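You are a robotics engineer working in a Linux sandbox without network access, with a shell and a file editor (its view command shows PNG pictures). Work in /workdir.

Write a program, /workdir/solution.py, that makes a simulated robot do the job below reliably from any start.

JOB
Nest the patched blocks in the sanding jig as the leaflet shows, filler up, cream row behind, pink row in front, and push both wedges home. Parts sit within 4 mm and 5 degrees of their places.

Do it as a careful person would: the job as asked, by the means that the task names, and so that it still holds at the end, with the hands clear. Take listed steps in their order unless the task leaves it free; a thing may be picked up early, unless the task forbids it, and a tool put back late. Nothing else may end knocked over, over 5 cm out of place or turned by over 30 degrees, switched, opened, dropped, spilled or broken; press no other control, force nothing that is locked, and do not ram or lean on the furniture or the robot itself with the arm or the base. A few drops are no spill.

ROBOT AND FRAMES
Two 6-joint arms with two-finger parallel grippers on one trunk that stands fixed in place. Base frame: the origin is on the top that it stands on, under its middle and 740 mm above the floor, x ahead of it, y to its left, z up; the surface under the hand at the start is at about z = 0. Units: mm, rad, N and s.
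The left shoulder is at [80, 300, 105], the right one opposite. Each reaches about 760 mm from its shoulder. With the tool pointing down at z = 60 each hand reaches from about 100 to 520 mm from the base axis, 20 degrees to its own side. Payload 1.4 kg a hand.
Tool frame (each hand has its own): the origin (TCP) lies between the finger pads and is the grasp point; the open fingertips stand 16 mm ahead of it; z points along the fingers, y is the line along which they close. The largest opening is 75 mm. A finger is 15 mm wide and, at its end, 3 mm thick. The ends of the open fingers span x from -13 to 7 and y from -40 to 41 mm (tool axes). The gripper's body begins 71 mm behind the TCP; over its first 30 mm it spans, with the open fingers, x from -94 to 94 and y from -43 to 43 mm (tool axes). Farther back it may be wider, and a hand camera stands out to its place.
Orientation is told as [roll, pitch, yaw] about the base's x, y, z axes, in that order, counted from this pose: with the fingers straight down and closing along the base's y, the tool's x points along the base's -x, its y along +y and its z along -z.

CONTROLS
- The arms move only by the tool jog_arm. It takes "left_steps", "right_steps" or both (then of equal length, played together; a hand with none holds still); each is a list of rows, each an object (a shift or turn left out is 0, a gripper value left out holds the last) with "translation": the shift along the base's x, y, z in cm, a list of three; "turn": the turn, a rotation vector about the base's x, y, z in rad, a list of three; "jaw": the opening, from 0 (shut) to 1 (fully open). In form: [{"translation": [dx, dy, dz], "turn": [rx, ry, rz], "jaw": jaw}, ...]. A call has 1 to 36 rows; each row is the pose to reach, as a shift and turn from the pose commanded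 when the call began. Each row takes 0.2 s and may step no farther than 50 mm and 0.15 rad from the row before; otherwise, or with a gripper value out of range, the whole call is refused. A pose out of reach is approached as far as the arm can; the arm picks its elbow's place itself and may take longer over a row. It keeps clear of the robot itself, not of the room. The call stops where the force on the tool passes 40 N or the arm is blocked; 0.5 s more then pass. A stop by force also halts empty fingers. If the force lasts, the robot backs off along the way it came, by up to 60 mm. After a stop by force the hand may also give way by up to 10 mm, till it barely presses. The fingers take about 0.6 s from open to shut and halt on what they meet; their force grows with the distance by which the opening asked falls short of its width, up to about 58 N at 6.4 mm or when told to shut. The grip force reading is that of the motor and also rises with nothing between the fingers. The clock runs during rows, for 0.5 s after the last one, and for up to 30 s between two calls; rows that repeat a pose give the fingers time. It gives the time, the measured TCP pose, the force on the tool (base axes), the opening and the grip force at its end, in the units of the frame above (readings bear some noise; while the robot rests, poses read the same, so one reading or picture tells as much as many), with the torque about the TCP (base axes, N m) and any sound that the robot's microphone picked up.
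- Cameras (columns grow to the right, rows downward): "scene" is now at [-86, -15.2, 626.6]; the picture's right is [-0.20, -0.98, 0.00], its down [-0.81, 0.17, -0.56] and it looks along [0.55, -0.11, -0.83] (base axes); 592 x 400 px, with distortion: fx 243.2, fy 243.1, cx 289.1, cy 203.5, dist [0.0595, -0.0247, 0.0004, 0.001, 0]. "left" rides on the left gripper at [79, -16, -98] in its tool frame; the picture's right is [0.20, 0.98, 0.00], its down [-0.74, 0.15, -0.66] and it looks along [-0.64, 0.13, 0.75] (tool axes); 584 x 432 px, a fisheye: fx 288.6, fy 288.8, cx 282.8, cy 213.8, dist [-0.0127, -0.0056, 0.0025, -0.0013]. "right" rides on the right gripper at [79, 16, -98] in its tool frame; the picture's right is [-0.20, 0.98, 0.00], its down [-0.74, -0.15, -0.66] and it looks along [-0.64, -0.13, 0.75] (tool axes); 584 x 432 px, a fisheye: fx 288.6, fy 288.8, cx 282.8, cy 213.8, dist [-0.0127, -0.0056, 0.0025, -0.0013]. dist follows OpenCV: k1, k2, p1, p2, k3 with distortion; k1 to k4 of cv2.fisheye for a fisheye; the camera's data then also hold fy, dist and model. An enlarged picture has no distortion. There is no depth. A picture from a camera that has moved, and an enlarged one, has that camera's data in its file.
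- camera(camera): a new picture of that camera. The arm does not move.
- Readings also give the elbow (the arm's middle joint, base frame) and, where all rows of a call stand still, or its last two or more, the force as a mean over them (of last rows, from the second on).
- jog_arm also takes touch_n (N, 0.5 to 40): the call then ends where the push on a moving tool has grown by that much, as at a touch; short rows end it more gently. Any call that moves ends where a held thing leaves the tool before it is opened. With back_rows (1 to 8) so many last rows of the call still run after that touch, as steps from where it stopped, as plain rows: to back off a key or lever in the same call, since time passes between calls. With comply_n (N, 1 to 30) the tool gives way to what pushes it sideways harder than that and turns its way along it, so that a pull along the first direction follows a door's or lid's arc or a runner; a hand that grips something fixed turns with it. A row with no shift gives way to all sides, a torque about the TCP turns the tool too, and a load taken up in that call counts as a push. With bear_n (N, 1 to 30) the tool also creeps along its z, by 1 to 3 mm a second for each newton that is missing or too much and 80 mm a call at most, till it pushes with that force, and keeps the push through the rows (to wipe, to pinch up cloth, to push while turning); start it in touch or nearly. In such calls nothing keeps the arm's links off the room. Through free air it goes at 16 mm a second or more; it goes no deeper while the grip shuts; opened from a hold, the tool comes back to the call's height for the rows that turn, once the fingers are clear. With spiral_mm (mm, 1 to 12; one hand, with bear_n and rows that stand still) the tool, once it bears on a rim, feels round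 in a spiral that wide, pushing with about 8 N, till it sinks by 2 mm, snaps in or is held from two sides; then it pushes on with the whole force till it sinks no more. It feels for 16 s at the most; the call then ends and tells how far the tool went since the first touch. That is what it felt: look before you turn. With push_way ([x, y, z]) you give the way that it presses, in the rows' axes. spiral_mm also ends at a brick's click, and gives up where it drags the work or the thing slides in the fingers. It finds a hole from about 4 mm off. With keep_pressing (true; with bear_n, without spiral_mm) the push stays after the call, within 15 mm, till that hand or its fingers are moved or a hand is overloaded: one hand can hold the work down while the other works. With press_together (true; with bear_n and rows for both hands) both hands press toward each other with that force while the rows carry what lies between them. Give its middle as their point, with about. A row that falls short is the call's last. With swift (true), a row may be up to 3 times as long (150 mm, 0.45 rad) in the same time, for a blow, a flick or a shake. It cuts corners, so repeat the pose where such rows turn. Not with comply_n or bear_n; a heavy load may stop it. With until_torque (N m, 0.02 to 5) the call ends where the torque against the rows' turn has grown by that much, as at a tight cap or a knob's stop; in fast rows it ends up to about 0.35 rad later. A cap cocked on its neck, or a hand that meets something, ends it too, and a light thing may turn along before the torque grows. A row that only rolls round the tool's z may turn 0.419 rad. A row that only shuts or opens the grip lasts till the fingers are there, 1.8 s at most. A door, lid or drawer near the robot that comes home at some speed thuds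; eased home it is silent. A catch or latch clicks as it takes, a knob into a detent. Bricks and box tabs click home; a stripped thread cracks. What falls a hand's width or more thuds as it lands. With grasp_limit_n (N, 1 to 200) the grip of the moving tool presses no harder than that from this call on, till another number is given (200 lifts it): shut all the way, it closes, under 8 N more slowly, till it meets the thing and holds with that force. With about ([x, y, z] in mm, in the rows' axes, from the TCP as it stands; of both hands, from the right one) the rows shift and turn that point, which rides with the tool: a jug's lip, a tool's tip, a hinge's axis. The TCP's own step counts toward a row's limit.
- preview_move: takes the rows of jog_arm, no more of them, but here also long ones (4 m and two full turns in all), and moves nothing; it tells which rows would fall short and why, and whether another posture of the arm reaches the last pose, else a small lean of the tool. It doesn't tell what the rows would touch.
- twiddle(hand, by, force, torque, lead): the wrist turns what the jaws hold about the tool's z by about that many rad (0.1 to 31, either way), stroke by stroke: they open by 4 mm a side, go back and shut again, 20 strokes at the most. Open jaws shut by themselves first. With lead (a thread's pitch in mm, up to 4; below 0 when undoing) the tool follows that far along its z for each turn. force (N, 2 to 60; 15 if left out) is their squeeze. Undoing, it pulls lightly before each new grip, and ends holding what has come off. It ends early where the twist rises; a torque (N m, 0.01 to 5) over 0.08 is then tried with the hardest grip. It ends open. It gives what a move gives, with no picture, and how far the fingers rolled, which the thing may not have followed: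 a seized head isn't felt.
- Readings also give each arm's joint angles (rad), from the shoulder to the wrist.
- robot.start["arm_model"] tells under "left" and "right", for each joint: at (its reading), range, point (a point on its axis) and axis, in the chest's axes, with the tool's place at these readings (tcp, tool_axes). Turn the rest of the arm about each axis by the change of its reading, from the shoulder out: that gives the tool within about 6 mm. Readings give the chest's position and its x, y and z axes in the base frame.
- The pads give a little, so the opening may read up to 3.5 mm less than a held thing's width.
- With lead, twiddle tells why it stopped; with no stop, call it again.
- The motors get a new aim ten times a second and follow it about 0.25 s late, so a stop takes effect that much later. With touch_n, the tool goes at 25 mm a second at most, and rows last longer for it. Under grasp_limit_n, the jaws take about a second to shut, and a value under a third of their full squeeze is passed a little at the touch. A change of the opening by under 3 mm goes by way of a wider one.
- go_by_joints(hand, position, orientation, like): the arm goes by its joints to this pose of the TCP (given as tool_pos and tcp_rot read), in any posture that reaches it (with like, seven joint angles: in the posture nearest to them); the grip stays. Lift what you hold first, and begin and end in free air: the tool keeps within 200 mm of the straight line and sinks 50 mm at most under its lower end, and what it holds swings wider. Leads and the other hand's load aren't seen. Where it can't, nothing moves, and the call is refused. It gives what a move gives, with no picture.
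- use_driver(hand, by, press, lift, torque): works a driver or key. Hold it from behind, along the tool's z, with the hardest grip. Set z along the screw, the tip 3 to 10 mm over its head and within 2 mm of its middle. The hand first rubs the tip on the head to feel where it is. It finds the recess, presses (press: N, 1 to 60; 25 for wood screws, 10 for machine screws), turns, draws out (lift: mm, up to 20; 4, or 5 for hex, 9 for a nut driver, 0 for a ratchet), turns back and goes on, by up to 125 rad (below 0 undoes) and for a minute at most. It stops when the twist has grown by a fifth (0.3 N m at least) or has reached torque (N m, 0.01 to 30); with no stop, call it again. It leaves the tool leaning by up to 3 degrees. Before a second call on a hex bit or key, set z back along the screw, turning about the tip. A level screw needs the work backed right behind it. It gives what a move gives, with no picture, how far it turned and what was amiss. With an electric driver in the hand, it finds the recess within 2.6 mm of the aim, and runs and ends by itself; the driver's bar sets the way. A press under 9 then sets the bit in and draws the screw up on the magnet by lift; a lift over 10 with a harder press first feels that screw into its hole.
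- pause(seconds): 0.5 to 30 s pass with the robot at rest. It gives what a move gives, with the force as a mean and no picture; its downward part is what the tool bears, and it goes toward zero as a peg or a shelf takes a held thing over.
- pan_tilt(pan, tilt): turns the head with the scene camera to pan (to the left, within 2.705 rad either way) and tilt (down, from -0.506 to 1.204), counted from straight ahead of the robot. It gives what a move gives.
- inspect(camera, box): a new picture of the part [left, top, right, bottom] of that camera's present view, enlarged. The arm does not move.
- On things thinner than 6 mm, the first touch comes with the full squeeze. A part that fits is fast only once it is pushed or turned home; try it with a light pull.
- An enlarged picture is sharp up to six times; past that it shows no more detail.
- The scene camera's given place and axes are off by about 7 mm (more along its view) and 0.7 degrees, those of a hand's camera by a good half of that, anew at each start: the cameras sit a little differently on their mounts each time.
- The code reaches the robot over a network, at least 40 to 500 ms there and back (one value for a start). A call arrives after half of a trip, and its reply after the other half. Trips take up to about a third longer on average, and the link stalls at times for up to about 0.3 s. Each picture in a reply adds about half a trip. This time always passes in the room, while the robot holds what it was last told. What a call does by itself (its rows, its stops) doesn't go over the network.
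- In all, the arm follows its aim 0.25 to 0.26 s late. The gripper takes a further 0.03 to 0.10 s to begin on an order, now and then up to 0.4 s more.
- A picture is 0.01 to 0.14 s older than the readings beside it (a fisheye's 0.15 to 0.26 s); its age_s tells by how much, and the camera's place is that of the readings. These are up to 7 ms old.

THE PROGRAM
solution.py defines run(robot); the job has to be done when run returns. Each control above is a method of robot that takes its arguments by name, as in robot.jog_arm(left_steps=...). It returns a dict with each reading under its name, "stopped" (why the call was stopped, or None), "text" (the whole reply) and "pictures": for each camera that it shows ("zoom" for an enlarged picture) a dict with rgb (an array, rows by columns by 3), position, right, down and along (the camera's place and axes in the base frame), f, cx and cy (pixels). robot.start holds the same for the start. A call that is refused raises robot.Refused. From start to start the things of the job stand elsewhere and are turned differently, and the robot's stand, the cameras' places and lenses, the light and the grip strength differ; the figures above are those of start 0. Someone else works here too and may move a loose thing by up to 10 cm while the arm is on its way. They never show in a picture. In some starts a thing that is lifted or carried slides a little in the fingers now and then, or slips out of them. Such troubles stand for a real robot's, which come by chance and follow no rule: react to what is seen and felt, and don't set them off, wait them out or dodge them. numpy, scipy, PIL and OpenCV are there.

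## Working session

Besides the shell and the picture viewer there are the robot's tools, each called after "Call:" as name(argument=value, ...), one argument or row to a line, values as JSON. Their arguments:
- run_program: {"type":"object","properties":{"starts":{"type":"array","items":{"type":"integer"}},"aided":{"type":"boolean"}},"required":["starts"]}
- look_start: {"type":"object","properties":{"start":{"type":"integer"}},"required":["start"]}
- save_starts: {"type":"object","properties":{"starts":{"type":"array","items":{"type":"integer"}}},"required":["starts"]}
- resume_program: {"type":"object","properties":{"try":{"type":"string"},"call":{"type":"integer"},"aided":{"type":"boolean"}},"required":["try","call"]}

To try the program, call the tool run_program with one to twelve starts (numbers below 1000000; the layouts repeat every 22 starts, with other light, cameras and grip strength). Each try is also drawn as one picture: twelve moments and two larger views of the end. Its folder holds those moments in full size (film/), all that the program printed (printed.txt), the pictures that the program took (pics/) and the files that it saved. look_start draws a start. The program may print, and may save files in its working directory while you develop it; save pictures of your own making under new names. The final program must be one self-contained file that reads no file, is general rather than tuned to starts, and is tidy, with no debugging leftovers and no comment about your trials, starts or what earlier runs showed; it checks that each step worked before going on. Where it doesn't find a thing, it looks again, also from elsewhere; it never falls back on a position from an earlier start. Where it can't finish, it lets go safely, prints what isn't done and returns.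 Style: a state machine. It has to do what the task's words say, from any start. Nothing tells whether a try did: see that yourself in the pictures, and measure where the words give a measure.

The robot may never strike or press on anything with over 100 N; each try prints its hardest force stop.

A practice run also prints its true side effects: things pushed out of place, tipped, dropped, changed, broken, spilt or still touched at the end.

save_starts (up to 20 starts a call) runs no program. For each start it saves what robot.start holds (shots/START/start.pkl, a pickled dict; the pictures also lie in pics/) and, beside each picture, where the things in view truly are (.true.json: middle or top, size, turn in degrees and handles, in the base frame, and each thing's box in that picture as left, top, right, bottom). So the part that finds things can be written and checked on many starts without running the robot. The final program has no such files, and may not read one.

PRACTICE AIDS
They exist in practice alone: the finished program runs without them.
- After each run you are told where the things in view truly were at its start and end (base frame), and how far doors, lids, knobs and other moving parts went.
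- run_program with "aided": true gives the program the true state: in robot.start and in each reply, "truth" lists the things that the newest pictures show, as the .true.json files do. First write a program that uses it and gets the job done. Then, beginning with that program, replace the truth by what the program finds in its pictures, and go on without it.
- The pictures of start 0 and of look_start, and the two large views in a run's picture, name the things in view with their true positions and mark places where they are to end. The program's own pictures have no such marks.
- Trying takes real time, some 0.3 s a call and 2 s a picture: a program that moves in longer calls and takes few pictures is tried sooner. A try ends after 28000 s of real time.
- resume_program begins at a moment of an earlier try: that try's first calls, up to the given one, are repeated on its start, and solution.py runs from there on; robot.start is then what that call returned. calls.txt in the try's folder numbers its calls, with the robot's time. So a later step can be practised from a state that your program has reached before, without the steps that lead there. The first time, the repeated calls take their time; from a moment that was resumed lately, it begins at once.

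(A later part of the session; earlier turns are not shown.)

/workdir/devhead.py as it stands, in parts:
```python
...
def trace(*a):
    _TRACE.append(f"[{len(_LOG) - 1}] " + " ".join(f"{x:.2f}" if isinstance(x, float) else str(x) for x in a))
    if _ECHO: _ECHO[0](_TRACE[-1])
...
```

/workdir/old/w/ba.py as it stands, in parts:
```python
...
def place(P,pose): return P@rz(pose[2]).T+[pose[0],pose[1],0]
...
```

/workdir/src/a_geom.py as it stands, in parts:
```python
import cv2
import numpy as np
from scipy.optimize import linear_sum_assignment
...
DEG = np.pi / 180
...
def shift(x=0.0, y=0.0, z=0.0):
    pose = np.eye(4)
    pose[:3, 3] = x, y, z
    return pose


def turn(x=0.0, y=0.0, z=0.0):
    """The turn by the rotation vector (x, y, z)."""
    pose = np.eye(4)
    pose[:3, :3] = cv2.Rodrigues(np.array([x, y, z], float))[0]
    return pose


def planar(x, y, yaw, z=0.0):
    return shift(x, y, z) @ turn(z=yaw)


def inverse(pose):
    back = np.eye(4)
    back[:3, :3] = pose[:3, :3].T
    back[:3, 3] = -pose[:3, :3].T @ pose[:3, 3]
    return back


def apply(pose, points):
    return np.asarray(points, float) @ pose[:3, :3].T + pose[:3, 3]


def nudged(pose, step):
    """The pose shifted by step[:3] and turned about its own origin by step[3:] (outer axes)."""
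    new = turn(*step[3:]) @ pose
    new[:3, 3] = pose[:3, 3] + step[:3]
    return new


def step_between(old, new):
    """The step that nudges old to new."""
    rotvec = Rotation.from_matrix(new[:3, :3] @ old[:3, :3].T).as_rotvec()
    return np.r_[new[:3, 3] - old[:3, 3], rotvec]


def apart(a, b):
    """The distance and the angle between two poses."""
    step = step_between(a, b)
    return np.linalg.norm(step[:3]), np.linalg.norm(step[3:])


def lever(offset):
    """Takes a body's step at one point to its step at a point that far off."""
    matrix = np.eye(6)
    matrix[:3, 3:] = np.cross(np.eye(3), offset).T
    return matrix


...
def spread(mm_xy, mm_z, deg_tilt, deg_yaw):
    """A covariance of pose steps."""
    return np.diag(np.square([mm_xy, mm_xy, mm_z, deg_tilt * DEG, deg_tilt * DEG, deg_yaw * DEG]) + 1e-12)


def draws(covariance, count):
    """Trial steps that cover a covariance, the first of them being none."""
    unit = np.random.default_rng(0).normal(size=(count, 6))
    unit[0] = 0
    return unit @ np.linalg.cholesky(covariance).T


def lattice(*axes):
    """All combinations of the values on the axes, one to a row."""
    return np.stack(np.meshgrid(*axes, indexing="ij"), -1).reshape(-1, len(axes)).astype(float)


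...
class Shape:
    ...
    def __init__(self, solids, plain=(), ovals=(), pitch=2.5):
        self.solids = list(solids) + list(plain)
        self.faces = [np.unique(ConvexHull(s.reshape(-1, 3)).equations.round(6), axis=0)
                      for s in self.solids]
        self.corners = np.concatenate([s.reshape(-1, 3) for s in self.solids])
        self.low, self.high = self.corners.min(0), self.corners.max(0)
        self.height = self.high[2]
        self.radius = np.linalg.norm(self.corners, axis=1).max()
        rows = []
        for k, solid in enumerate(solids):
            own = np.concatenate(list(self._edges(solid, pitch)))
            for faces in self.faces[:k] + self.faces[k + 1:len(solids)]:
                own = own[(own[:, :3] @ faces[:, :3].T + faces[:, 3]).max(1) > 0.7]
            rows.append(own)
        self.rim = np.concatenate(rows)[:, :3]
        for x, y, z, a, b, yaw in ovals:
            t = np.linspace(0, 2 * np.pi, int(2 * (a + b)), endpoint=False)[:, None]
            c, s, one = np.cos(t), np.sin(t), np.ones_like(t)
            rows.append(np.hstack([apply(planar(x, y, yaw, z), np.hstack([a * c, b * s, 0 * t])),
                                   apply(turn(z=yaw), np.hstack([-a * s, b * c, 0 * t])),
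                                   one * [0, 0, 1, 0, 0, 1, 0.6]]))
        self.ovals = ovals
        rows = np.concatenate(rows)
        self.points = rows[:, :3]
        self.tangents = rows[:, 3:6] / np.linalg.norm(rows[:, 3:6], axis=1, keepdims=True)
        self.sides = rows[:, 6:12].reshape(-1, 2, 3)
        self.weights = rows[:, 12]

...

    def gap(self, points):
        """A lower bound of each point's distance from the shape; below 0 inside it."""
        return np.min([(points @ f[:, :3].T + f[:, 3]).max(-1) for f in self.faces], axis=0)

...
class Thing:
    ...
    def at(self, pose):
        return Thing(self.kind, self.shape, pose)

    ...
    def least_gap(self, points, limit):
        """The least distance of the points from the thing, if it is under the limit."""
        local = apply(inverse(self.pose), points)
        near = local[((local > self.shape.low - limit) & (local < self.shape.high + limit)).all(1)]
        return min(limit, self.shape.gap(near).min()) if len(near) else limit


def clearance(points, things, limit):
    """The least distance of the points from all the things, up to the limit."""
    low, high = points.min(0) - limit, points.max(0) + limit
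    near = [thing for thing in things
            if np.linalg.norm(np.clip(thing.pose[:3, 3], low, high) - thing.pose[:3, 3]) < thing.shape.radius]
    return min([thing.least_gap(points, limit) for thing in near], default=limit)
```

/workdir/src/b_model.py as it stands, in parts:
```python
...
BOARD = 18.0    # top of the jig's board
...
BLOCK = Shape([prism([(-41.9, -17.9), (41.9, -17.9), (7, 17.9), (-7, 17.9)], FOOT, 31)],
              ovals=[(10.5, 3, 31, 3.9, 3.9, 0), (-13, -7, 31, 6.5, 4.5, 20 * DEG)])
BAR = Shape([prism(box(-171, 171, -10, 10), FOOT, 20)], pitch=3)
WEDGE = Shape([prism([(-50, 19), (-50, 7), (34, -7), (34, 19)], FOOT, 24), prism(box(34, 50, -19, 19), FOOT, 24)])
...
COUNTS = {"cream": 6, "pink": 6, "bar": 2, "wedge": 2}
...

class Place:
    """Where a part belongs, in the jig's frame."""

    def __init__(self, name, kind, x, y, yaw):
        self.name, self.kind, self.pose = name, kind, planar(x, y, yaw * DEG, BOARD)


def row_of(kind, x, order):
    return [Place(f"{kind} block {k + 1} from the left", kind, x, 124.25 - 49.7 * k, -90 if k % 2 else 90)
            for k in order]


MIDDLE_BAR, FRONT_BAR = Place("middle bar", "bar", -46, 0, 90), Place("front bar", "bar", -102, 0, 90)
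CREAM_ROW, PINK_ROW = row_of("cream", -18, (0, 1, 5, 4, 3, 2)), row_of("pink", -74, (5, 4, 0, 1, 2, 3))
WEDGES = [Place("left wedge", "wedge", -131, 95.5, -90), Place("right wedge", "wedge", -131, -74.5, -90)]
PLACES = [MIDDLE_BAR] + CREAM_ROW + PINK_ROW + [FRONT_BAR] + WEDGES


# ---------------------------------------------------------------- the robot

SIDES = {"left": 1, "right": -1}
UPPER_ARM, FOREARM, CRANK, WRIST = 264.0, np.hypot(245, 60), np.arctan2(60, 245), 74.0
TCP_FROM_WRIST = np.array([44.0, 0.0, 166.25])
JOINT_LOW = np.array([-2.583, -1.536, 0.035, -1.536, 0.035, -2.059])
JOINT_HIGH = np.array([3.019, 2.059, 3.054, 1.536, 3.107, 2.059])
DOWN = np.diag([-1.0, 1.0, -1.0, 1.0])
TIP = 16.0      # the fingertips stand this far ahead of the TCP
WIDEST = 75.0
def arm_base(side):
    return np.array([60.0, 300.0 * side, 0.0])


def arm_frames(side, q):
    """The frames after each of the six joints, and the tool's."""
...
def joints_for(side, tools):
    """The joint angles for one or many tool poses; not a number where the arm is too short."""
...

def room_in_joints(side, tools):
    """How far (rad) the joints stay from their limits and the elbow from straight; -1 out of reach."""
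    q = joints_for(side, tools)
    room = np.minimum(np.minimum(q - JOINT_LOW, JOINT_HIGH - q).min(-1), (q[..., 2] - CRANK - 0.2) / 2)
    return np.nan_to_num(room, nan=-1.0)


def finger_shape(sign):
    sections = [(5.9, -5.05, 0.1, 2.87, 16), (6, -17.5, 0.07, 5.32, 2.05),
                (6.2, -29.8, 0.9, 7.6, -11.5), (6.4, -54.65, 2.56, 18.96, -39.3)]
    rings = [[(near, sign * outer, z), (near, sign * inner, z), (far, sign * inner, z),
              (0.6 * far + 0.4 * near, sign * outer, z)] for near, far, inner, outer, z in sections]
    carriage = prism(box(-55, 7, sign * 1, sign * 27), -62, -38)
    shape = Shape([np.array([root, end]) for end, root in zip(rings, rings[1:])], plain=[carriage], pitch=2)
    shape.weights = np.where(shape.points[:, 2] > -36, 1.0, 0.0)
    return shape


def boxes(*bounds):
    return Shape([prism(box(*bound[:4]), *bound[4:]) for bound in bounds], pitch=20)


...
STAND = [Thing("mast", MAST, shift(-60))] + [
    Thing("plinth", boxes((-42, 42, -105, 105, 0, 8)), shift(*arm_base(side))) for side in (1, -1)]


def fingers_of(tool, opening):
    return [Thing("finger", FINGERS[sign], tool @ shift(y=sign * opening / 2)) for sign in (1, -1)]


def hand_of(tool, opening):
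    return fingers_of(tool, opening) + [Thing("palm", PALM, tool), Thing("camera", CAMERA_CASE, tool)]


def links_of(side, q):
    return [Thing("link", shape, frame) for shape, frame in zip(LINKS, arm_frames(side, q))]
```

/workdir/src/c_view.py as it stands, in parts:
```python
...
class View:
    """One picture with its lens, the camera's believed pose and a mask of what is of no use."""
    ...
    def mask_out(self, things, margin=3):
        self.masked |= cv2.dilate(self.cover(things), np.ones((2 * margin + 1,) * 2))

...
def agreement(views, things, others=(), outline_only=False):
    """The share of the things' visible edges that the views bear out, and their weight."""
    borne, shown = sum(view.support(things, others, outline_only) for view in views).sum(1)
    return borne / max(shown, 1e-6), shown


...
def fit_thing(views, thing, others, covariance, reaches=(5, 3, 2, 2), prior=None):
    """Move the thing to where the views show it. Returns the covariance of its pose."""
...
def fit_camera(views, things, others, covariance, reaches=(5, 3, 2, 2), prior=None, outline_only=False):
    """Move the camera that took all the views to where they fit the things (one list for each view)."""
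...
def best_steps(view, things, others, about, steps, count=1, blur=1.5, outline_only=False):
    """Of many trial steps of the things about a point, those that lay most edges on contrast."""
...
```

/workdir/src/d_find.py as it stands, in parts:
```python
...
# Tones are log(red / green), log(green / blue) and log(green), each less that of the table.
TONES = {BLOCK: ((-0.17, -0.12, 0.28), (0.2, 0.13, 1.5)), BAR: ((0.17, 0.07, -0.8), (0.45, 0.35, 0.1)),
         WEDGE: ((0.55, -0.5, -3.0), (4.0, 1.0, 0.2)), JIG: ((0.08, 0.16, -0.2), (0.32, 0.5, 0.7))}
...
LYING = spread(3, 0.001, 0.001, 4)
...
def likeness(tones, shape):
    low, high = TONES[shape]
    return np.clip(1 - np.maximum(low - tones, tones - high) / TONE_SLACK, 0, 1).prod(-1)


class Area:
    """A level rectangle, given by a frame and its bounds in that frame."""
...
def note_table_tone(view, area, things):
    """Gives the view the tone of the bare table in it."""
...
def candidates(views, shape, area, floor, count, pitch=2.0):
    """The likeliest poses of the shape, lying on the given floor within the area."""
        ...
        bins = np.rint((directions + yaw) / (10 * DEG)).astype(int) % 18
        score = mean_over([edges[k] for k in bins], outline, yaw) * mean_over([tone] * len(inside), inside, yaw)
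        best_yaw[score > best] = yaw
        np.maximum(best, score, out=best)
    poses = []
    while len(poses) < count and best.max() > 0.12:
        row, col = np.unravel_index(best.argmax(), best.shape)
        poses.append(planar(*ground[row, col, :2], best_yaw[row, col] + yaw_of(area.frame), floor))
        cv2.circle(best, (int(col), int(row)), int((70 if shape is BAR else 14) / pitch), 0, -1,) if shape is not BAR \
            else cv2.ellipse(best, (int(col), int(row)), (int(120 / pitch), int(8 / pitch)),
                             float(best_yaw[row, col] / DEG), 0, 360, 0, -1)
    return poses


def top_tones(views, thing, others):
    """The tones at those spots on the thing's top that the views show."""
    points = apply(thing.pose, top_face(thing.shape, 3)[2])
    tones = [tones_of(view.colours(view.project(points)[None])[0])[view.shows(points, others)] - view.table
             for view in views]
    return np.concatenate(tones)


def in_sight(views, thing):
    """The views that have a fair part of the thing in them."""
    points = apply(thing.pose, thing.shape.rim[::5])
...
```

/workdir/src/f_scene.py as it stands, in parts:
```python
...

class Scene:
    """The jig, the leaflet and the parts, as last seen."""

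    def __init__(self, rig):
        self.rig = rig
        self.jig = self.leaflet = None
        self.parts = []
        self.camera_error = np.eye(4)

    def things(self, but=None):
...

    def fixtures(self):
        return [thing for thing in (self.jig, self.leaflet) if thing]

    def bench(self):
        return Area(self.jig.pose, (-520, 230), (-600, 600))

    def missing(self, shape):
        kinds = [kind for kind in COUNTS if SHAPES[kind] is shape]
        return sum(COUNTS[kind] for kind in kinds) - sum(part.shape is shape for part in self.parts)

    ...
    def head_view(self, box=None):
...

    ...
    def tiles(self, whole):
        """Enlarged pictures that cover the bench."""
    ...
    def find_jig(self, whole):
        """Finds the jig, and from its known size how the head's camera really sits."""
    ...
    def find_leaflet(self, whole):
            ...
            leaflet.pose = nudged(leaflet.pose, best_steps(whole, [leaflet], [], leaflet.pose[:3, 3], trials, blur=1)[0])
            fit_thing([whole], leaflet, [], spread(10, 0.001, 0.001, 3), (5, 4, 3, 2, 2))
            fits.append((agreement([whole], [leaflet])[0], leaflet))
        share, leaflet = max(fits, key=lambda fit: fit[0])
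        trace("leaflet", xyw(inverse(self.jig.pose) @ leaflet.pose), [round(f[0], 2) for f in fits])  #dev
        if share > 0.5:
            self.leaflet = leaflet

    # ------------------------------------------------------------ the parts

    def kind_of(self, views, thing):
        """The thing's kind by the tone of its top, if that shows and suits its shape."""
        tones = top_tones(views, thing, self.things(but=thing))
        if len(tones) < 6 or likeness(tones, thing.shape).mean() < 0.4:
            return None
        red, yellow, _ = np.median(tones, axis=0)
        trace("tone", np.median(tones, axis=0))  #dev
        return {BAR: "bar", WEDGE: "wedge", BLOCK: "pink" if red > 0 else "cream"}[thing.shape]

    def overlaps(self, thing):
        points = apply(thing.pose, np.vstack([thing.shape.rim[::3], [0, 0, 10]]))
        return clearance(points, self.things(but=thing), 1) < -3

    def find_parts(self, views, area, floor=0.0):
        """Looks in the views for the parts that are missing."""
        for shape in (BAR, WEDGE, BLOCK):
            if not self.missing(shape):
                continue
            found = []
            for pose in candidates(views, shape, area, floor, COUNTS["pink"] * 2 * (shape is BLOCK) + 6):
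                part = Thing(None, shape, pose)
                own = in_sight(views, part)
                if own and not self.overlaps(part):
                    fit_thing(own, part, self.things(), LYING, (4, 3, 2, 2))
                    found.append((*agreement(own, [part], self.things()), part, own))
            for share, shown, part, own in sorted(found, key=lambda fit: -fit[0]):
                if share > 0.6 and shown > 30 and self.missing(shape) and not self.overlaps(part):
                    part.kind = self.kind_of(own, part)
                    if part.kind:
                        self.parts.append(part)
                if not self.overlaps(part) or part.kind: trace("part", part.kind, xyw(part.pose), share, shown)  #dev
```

View /workdir/v/a.png

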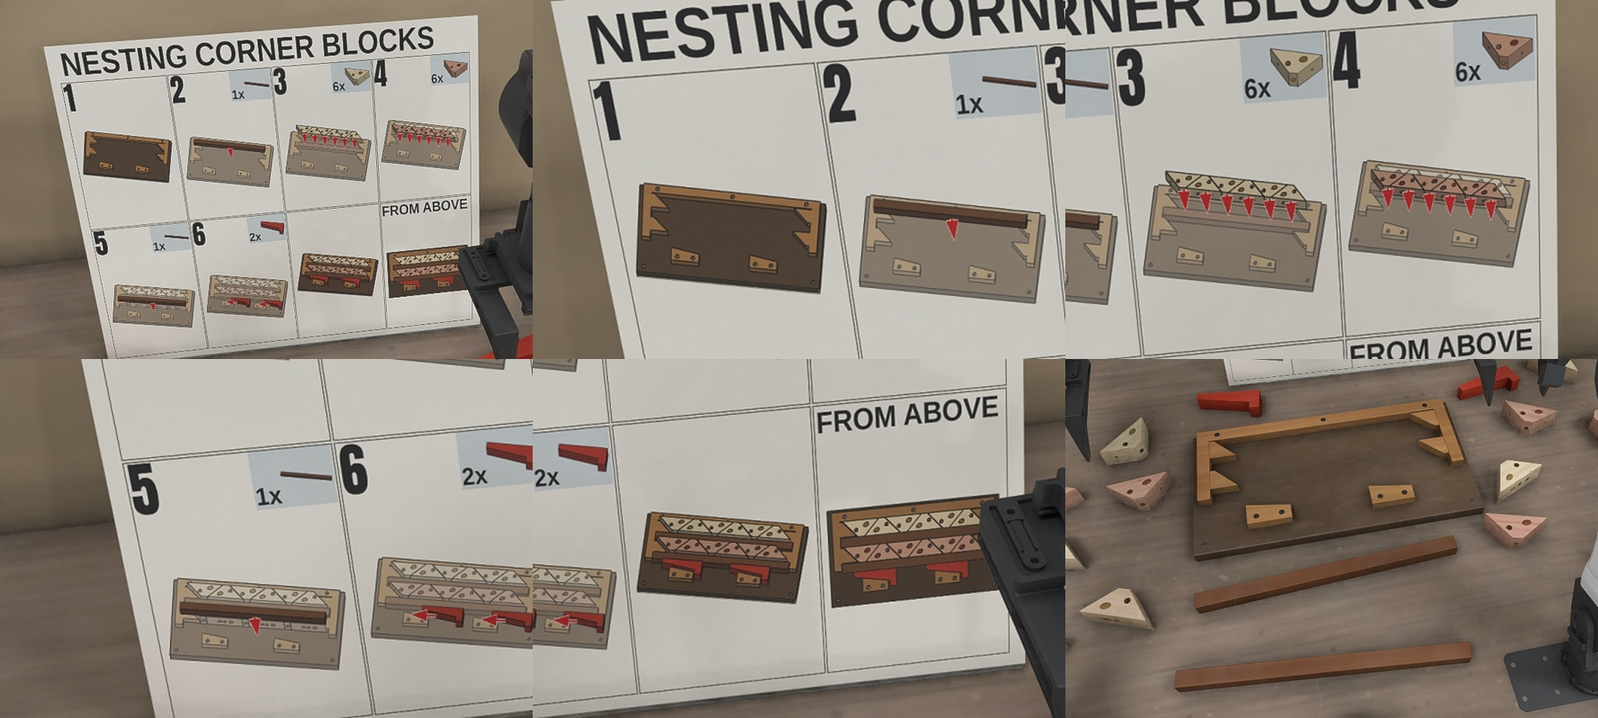

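```bash
cd /workdir && python3 - <<'EOF'
import re
def sub(f,a,b,n=1):
    t=open(f).read();assert a in t,(f,a);open(f,'w').write(t.replace(a,b,n))
A='src/a_geom.py'
sub(A,"import cv2\n","from functools import cached_property\n\nimport cv2\n")
sub(A,'''def nudged(pose, step):''','''def swept(poses, points):
    """The points at each of many poses, all in one list."""
    poses = np.asarray(poses)
    return (points @ poses[:, :3, :3].transpose(0, 2, 1) + poses[:, None, :3, 3]).reshape(-1, 3)


def nudged(pose, step):''')
sub(A,"        self.solids = list(solids) + list(plain)\n","        self.solids, self.pitch = list(solids) + list(plain), pitch\n")
sub(A,'''    def gap(self, points):
        """A lower bound''','''    @cached_property
    def skin(self):
        """Points all over the solids' faces."""
        points = []
        for low, high in self.solids:
            lengths = np.linalg.norm([low[1] - low[0], low[3] - low[0], high[0] - low[0]], axis=1)
            shares = lattice(*[np.linspace(0, 1, int(length / max(self.pitch, 6)) + 2) for length in lengths])
            a, b, c = shares[(shares % 1 == 0).any(1)].T[..., None]
            ring = (1 - c[:, None]) * low + c[:, None] * high
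            points.append((1 - b) * ((1 - a) * ring[:, 0] + a * ring[:, 1]) + b * ((1 - a) * ring[:, 3] + a * ring[:, 2]))
        return np.concatenate(points)

    def gap(self, points):
        """A lower bound''')
sub(A,'''    def gap(self, points):
        return self.shape.gap(apply(inverse(self.pose), points))
''','''    def skin(self):
        return apply(self.pose, self.shape.skin)

    def gap(self, points):
        return self.shape.gap(apply(inverse(self.pose), points))
''')
t=open(A).read();i=t.index('def clearance(')
open(A,'w').write(t[:i]+'''def clearance(points, things, limit):
    """The least distance of the points from all the things, up to the limit."""
    points = points[np.argsort(points[:, 2])]
    low, high, least = points.min(0) - limit, points.max(0) + limit, limit
    for thing in things:
        corners = apply(thing.pose, thing.shape.corners)
        if (corners.max(0) > low).all() and (corners.min(0) < high).all():
            below = np.searchsorted(points[:, 2], corners[:, 2].max() + limit)
            least = min(least, thing.least_gap(points[:below], limit))
    return least
''')
B='src/b_model.py'
t=open(B).read();i=t.index('def room_in_joints');j=t.index('def finger_shape')
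t=t[:i]+'''def room_in(q):
    """How far (rad) the joints stay from their limits and the elbow from straight; -1 out of reach."""
    room = np.minimum(np.minimum(q - JOINT_LOW, JOINT_HIGH - q).min(-1), (q[..., 2] - CRANK - 0.2) / 2)
    return np.nan_to_num(room, nan=-1.0)


def polar(side, tool):
    """A tool pose as bearing, radius and height from the arm's base, twist, and two parts of lean."""
    x, y, z = tool[:3, 3] - arm_base(side)
    axes = turn(z=-np.arctan2(y, x)) @ tool @ DOWN
    twist = np.arctan2(axes[1, 0] - axes[0, 1], axes[0, 0] + axes[1, 1])
    return np.r_[np.arctan2(y, x), np.hypot(x, y), z, twist, step_between(np.eye(4), turn(z=-twist) @ axes)[3:5]]


def from_polar(side, place):
    bearing, radius, z, twist, *lean = place
    return shift(*arm_base(side)) @ turn(z=bearing) @ shift(radius, 0, z) @ turn(z=twist) @ turn(*lean) @ DOWN


'''+t[j:]
t=t.replace('''    Thing("plinth", boxes((-42, 42, -105, 105, 0, 8)), shift(*arm_base(side))) for side in (1, -1)]
''','''    Thing("plinth", boxes((-42, 42, -105, 105, 0, 8)), shift(*arm_base(side))) for side in (1, -1)]
TABLE = Thing("table", boxes((-1000, 1200, -1200, 1200, -200, 0)), np.eye(4))
WALL = boxes((325, 600, -1000, 1000, 0, 900))       # in the jig's frame
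''')
i=t.index('class Place:');j=t.index('# ---------------------------------------------------------------- the robot')
t=t[:i]+'''class Place:
    """Where a part belongs in the jig's frame, where the hand lets go of it, and the way it is then pushed."""

    def __init__(self, name, kind, x, y, yaw, offset=(0, 0), push=None):
        self.name, self.kind, self.pose = name, kind, planar(x, y, yaw * DEG, BOARD)
        self.release, self.push = shift(*offset) @ self.pose, push


def row_of(kind, x, order):
    """The blocks are laid from both ends and a little outward, which leaves the last one more room."""
    outward = [0.4 * (k + 1 if k < order[-1] else k - 6 if k > order[-1] else 0) for k in range(6)]
    return [Place(f"{kind} block {k + 1} from the left", kind, x, 124.25 - 49.7 * k, -90 if k % 2 else 90,
                  (0, outward[k])) for k in order]


MIDDLE_BAR = Place("middle bar", "bar", -46, 0, 90, (-1.5, 0))
FRONT_BAR = Place("front bar", "bar", -102, 0, 90, (-11, 0), push=(1, 0))
CREAM_ROW, PINK_ROW = row_of("cream", -18, (0, 1, 5, 4, 3, 2)), row_of("pink", -74, (5, 4, 0, 1, 2, 3))
WEDGES = [Place(f"{name} wedge", "wedge", -131, y, -90, (-9, -70), push=(0, 1))
          for name, y in (("left", 95.5), ("right", -74.5))]
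PLACES = [MIDDLE_BAR] + CREAM_ROW + PINK_ROW + [FRONT_BAR] + WEDGES


'''+t[j:]
open(B,'w').write(t)
D='src/d_find.py'
t=open(D).read();i=t.index('        cv2.circle(best');j=t.index('    return poses')
t=t[:i]+'''        taken = (120, 8) if shape is BAR else (14, 14)
        cv2.ellipse(best, (int(col), int(row)), [int(radius / pitch) for radius in taken],
                    float(best_yaw[row, col] / DEG), 0, 360, 0, -1)
'''+t[j:]
t=t.replace("BLOCK: ((-0.17, -0.12, 0.28)","BLOCK: ((-0.17, -0.12, 0.15)")
open(D,'w').write(t)
EOF
cat > src/e_arm.py <<'EOF'
from d_find import *


# ---------------------------------------------------------------- the arms

class Trouble(Exception):
    """A step did not come out as planned."""


ROW_MM, ROW_RAD, ROWS = 45.0, 0.13, 36

# What makes the true tool pose differ from the read one, as means and spreads: joint offsets,
# give under the hand's weight, the base against the scene, the tool against the wrist.
ERROR_MEAN = np.r_[np.zeros(6), -0.004, -0.001, -0.009, -0.02, np.zeros(12)]
ERROR_SPREAD = np.r_[0.01, 0.01, 0.008, 0.02, 0.035, 0.03, 0.002, 0.003, 0.004, 0.004,
                     9, 9, 2, 0.3 * DEG, DEG, DEG, 1, 1, 2, 0.3 * DEG, 0.3 * DEG, DEG]
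PLAY = spread(0.9, 0.6, 0.2, 0.2)
SLIDE = np.diag(np.square([1.5, 0.5, 1.5, 0.7 * DEG, 2 * DEG, 0.7 * DEG]))     # of a part between the pads


def error_slopes(side, reading):
    """How each of those errors nudges the tool."""
    q = joints_for(side, reading)
    frames = arm_frames(side, np.where(np.isnan(q), [0, 1.2, CRANK, 0.5, np.pi / 2, 0], q))
    point, axes = reading[:3, 3], reading[:3, :3]
    hinges = [frame[:3, k] * sign for frame, k, sign in zip(frames, (2, 1, 1, 1, 0, 2), (-side, 1, 1, 1, side, side))]
    joints = np.array([np.r_[np.cross(hinge, point - frame[:3, 3]), hinge] for hinge, frame in zip(hinges, frames)]).T
    load = (lever(axes @ [-25, 0, -95]) @ joints)[2, 1:5] / [300, 300, 100, 100]
    return np.hstack([joints, joints[:, 1:5] * load, lever(point - arm_base(side)), np.kron(np.eye(2), axes)])


class Rig:
    """The robot's calls; every reply brings both arms up to date."""

    def __init__(self, robot):
        self.robot = robot
        self.arms = [Arm(self, name, robot.start) for name in SIDES]

    def call(self, control, **arguments):
        try:
            reply = getattr(self.robot, control)(**arguments)
        except self.robot.Refused as refusal:
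            raise Trouble(f"{control} was refused: {refusal}") from refusal
        if "left_tool_pos" in reply:
            for arm in self.arms:
                arm.note(reply)
        return reply

    def view(self, camera, box=None):
        if box is None:
            return View(self.call("camera", camera=camera)["pictures"][camera])
        return View(self.call("inspect", camera=camera, box=[int(edge) for edge in box])["pictures"]["zoom"])

    def other(self, arm):
        return self.arms[arm is self.arms[0]]

    def bodies(self):
        return [thing for arm in self.arms for thing in arm.body()]


class Arm:
    """One arm. Its poses are true ones, as far as its camera has shown how its readings err."""

    def __init__(self, rig, name, start):
        self.rig, self.name, self.side = rig, name, SIDES[name]
        self.note(start)
        self.aim = self.reading
        self.mount = None
        self.errors, self.doubt = ERROR_MEAN.copy(), np.diag(ERROR_SPREAD ** 2)
        self.local_error = np.zeros(6)
        self.held = None    # the part between the fingers, posed in the tool's frame

    def note(self, reply):
        self.reading = shift(*reply[self.name + "_tool_pos"])
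        self.reading[:3, :3] = Rotation.from_euler("xyz", reply[self.name + "_tcp_rot"]).as_matrix() @ DOWN[:3, :3]
        self.opening = reply[self.name + "_opening"]
        self.force = np.array(reply.get(self.name + "_mean force", reply[self.name + "_wrist_force"]), float)

    def error_at(self, reading):
        return error_slopes(self.side, reading) @ self.errors + self.local_error

    @property
    def tool(self):
        return nudged(self.reading, self.error_at(self.reading))

    @property
    def load(self):
        """The held part, where it is now."""
        return self.held.at(self.tool @ self.held.pose)

    def reading_for(self, tool):
        reading = tool
        for _ in range(3):
            reading = nudged(tool, -self.error_at(reading))
        return reading

    def joints(self, tools):
        """The true joint angles for one or many tool poses."""
        base = shift(*arm_base(self.side))
        base_error = nudged(base, self.errors[10:16]) @ inverse(base)
        return joints_for(self.side, inverse(base_error) @ tools @ inverse(nudged(np.eye(4), self.errors[16:])))

    def room(self, tools):
        q = self.joints(np.asarray(tools))
        return np.minimum(room_in(q), room_in(q - self.errors[:6]))

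    def body(self):
        return hand_of(self.tool, self.opening) + links_of(self.side, joints_for(self.side, self.reading))

    # ------------------------------------------------------------ moving

    def rows_along(self, start, path, pace):
        """Readings one row apart along the path, setting off and arriving gently."""
        poses = [start] + [self.reading_for(tool) for tool in path]
        steps = [step_between(a, b) for a, b in zip(poses, poses[1:])]
        lengths = [max(np.linalg.norm(s[:3]) / ROW_MM, np.linalg.norm(s[3:]) / ROW_RAD) / pace + 1e-6 for s in steps]
        marks = np.r_[0, np.cumsum(lengths)]
        count = int(marks[-1] + 1.5) + (2 if marks[-1] > 1 else 0)
        speeds = np.minimum(1, np.minimum(np.arange(count) + 1, np.arange(count, 0, -1) - 0.3) / 2.5)
        rows = []
        for mark in np.cumsum(speeds) / speeds.sum() * marks[-1]:
            k = min(np.searchsorted(marks, mark) - 1, len(steps) - 1)
            rows.append(nudged(poses[k], steps[k] * (mark - marks[k]) / lengths[k]))
        return rows

    def send(self, rows, opening=None, **options):
        """Plays rows of readings. Returns why the arm was stopped, if it was."""
        while rows:
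            now, rows = rows[:ROWS], rows[ROWS:]
            steps = [step_between(self.aim, row) for row in now]
            jaw = {} if opening is None else {"jaw": float(np.clip(opening / WIDEST, 0, 1))}
            steps = [{"translation": (step[:3] / 10).tolist(), "turn": step[3:].tolist(), **jaw} for step in steps]
            stopped = self.rig.call("jog_arm", **{self.name + "_steps": steps}, **options)["stopped"]
            trace("send", self.name, len(now), opening, options, stopped, step_between(now[-1], self.reading) * U, self.force, self.opening)  #dev
            self.aim = self.reading if stopped else now[-1]
            if stopped:
                return stopped
        return None

    def move(self, legs, opening=None, pace=1.0, **options):
        """Moves along legs, each a list of tool poses. Returns why the arm was stopped, if it was."""
        rows = [self.aim]
        for leg in legs:
            rows += self.rows_along(rows[-1], leg, pace)
        return self.send(rows[1:] + rows[-1:], opening, **options)

    def go(self, legs, opening=None, pace=1.0, **options):
        """A move that should meet nothing."""
        stopped = self.move(legs, opening, pace, **options)
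        if stopped:
            raise Trouble(f"the {self.name} arm was stopped: {stopped}")
        if apart(self.aim, self.reading)[0] > 12:
            self.aim = self.reading
            raise Trouble(f"the {self.name} arm fell short")

    def settle(self, tool, within=0.6):
        """Goes to a pose nearby and makes up for what the joints' friction leaves."""
        self.go([[tool]], pace=0.4)
        for _ in range(3):
            miss = step_between(self.tool, tool)
            if np.linalg.norm(miss[:3]) < within and np.linalg.norm(miss[3:]) < within / 120:
                break
            self.send([nudged(self.aim, miss)] * 2)

    def set_jaw(self, opening, **options):
        return self.send([self.aim] * 3, opening, **options)

    # ------------------------------------------------------------ the hand's camera

    def find_mount(self):
        """Finds how the camera really sits from where it shows the fingers. Ends with them open."""
        views, fingers = [], []
        for opening in (30, WIDEST):
            self.set_jaw(opening)
            views.append(self.rig.view(self.name))
            fingers.append(fingers_of(np.eye(4), self.opening))
        views[0].pose = told = inverse(self.reading) @ views[-1].told
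        trials = np.pad(lattice(*[np.arange(-12, 12.1, 1.5)] * 3), ((0, 0), (0, 3)))
        fits = []
        for step in best_steps(views[0], fingers[0], [], np.zeros(3), trials, 3, outline_only=True):
            views[0].pose = nudged(told, -step)
            fit_camera(views, fingers, [], spread(4, 4, 0.3, 0.3), prior=told, outline_only=True)
            shares = [agreement([view], own, outline_only=True)[0] for view, own in zip(views, fingers)]
            fits.append((np.mean(shares), views[0].pose))
        share, self.mount = max(fits, key=lambda fit: fit[0])
        trace("mount", self.name, share, step_between(told, self.mount) * U)  #dev
        return share > 0.5

    def snap(self):
        """A picture from the hand's camera, without the hand and what it holds, whose pose is brought up to date."""
        view = self.rig.view(self.name)
        view.pose = self.mount
        view.mask_out(hand_of(np.eye(4), self.opening)[:3], 4)
        if self.held:
            self.fit_held(view)
            view.mask_out([self.held], 4)
        view.pose = self.tool @ self.mount
        return view

    def fit_held(self, view):
        held, before = self.held, self.held.pose
        to_part = lever(before[:3, 3] - [0, 0, TIP - 4])
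        fits = []
        for scale in (1, 3, 8):
            covariance = to_part @ SLIDE @ np.diag([scale, 1, scale, 1, scale, 1]) ** 2 @ to_part.T
            held.pose = before
            for step in best_steps(view, [held], [], before[:3, 3], draws(covariance, 2000), 2):
                held.pose = nudged(before, step)
                fit_thing([view], held, [], covariance, prior=before)
                fits.append((agreement([view], [held])[0], held.pose))
            share, held.pose = max(fits, key=lambda fit: fit[0])
            if share > 0.8:
                break
        trace("held", share, scale, step_between(before, held.pose) * U)  #dev
        if share < 0.5:
            held.pose = before
            raise Trouble(f"the {self.name} hand's camera doesn't show the part in the fingers")

    def locate(self, view, things, others):
        """Poses the hand's view among the things, and learns from it. Returns whether they fit."""
        slopes = error_slopes(self.side, self.reading)
        tool = nudged(self.reading, slopes @ self.errors)
        prior = tool @ self.mount
        to_camera = lever(prior[:3, 3] - tool[:3, 3])
        expected = slopes @ self.doubt @ slopes.T + PLAY
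        covariance = to_camera @ expected @ to_camera.T
        view.pose = prior
        fits = []
        for step in best_steps(view, things, others, prior[:3, 3], draws(3 * covariance, 4000), 3, blur=2):
            view.pose = nudged(prior, -step)
            left = fit_camera([view], [things], others, 2 * covariance, (8, 5, 3, 2, 2), prior)
            fits.append((*agreement([view], things, others), view.pose, left))
            if fits[-1][0] > 0.7:
                break
        share, shown, view.pose, left = max(fits, key=lambda fit: fit[0])
        found = step_between(tool, view.pose @ inverse(self.mount))
        trace("locate", self.name, share, shown, found * U, "exp", np.sqrt(np.diag(expected))[:3], "left", np.sqrt(np.diag(left)) * U)  #dev
        if share < 0.45 or shown < 25:
            view.pose = self.tool @ self.mount
            return False
        to_tool = np.linalg.inv(to_camera)
        gain = self.doubt @ slopes.T @ np.linalg.inv(expected)
        self.errors += gain @ found
        self.doubt -= gain @ (expected - to_tool @ left @ to_tool.T / 2) @ gain.T
        self.local_error = found - slopes @ gain @ found
        return True
EOF
python3 - <<'EOF'
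f='/workdir/src/f_scene.py'
t=open(f).read()
i=t.index('    # ------------------------------------------------------------ the parts')
t=t[:i]+'''    # ------------------------------------------------------------ the parts

    def name(self, views, part):
        """Gives the part its kind by the tone of its top, if that shows and suits its shape."""
        tones = top_tones(views, part, self.things(but=part))
        if len(tones) >= 6 and likeness(tones, part.shape).mean() > 0.4:
            part.redness = np.median(tones[:, 0])
            part.kind = {BAR: "bar", WEDGE: "wedge", BLOCK: "pink" if part.redness > PINKISH else "cream"}[part.shape]

    def sort_blocks(self):
        """With all blocks in sight, the redder half is pink."""
        if not self.missing(BLOCK):
            blocks = sorted((part for part in self.parts if part.shape is BLOCK), key=lambda part: part.redness)
            for k, block in enumerate(blocks):
                block.kind = "cream" if k < COUNTS["cream"] else "pink"

    def overlaps(self, part):
        core = part.shape.skin * [0.9, 0.4, 0] + [0, 0, part.shape.height / 2]
        return clearance(apply(part.pose, core), self.things(but=part), 1) < -2

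    def fit_lying(self, views, part):
        """Fits a part that lies flat. Returns the share of its edges borne out and the weight of all."""
        others = self.things(but=part)
        fit_thing(views, part, others, LYING, (4, 3, 2, 2))
        if part.shape is BAR:
            slid = [part.at(part.pose @ shift(x)) for x in np.arange(-120, 121, 4)]
            part.pose = max(slid, key=lambda bar: np.prod(agreement(views, [bar], others))).pose
            fit_thing(views, part, others, LYING, (4, 3, 2, 2))
        return agreement(views, [part], others)

    def find_parts(self, views, area, floor=0.0):
        """Looks in the views for the parts that are missing."""
        for shape in (BAR, WEDGE, BLOCK):
            if not self.missing(shape):
                continue
            found = []
            for pose in candidates(views, shape, area, floor, COUNTS["pink"] * 2 * (shape is BLOCK) + 6):
                part = Thing(None, shape, pose)
                own = in_sight(views, part)
                if own and not self.overlaps(part):
                    found.append((*self.fit_lying(own, part), part, own))
            for share, shown, part, own in sorted(found, key=lambda fit: -fit[0] ** 4 * fit[1]):
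                if share > 0.8 and shown > 30 and self.missing(shape) and not self.overlaps(part):
                    self.name(own, part)
                    if part.kind:
                        self.parts.append(part)
                if share > 0.6 and (part.kind or not self.overlaps(part)): trace("part", part.kind, xyw(self.on_jig(part)), floor, share, shown)  #dev
        self.sort_blocks()

    def track(self, views, part, occluders=()):
        """Refits a known part. Returns whether the views show it there, or None if they show too little."""
        own, others = in_sight(views, part), self.things(but=part) + list(occluders)
        if not own:
            return None
        trial = part.at(part.pose)
        fit_thing(own, trial, others, LYING)
        share, shown = agreement(own, [trial], others)
        trace("track", part.kind, xyw(self.on_jig(trial)), xyw(trial.pose) - xyw(part.pose), share, shown)  #dev
        if shown < 30:
            return None
        if share > 0.6:
            part.pose = trial.pose
        return share > 0.6

    def survey(self):
        """Brings everything up to date with the head's camera. Returns whether the jig is in sight."""
        whole = self.head_view()
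        if not self.jig and not self.find_jig(whole):
            return False
        if not self.leaflet:
            self.find_leaflet(whole)
        views = self.tiles(whole)
        for view in views:
            note_table_tone(view, self.bench(), self.things())
        for part in list(self.parts):
            if self.track(views, part) is False:
                self.parts.remove(part)
        self.find_parts(views, self.bench())
        self.find_parts(views, self.board(), BOARD)
        return True

    def look(self, arm):
        """Takes a picture with the hand's camera, finds the hand from it, and refits the parts on the jig."""
        view = arm.snap()
        robot = self.rig.other(arm).body() + arm.body()[4:6]
        landmarks = [self.jig] + [part for part in self.parts if self.is_loose(part)]
        if not arm.locate(view, landmarks, self.things() + robot):
            raise Trouble(f"the {arm.name} hand's camera doesn't show what was expected")
        for part in self.parts:
            if not self.is_loose(part) and apart(part.pose, arm.tool)[0] < 170 + part.shape.radius:
                self.track([view], part, robot)
        return view

    # ------------------------------------------------------------ parts and places

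    def on_jig(self, part):
        return inverse(self.jig.pose) @ part.pose

    def is_loose(self, part):
        return part.pose[2, 3] < BOARD / 2

    def miss(self, part, pose):
        """The step from a pose in the jig's frame to the part, in that frame."""
        turns = (0, np.pi) if part.shape is BAR else (0,)
        steps = [step_between(pose @ turn(z=angle), self.on_jig(part)) for angle in turns]
        return min(steps, key=lambda step: np.linalg.norm(step[3:]))

    def sits(self, part, pose, mm=3.6, angle=4.5 * DEG):
        miss = self.miss(part, pose)
        return np.linalg.norm(miss[:3]) < mm and np.linalg.norm(miss[3:]) < angle

    def occupant(self, place):
        return next((part for part in self.parts if part.kind == place.kind and self.sits(part, place.pose)), None)

    def open_places(self):
        return [place for place in PLACES if not self.occupant(place)]

    def spare(self, kind):
        """The parts of a kind that are in no place."""
        seated = [self.occupant(place) for place in PLACES]
        return [part for part in self.parts if part.kind == kind and part not in seated]
'''
t=t.replace('''class Scene:''','''PINKISH = 0.035


class Scene:''')
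t=t.replace('''    def fixtures(self):
        return [thing for thing in (self.jig, self.leaflet) if thing]

''','''    def obstacles(self, but=None):
        wall = [Thing("wall", WALL, self.jig.pose)] if self.jig else []
        return self.things(but) + wall + STAND + [TABLE]

''')
t=t.replace('''    def missing(self, shape):''','''    def board(self):
        return Area(self.jig.pose, (-260, 80), (-260, 260))

    def missing(self, shape):''')
open(f,'w').write(t)
EOF
```

```text
(no output)
```

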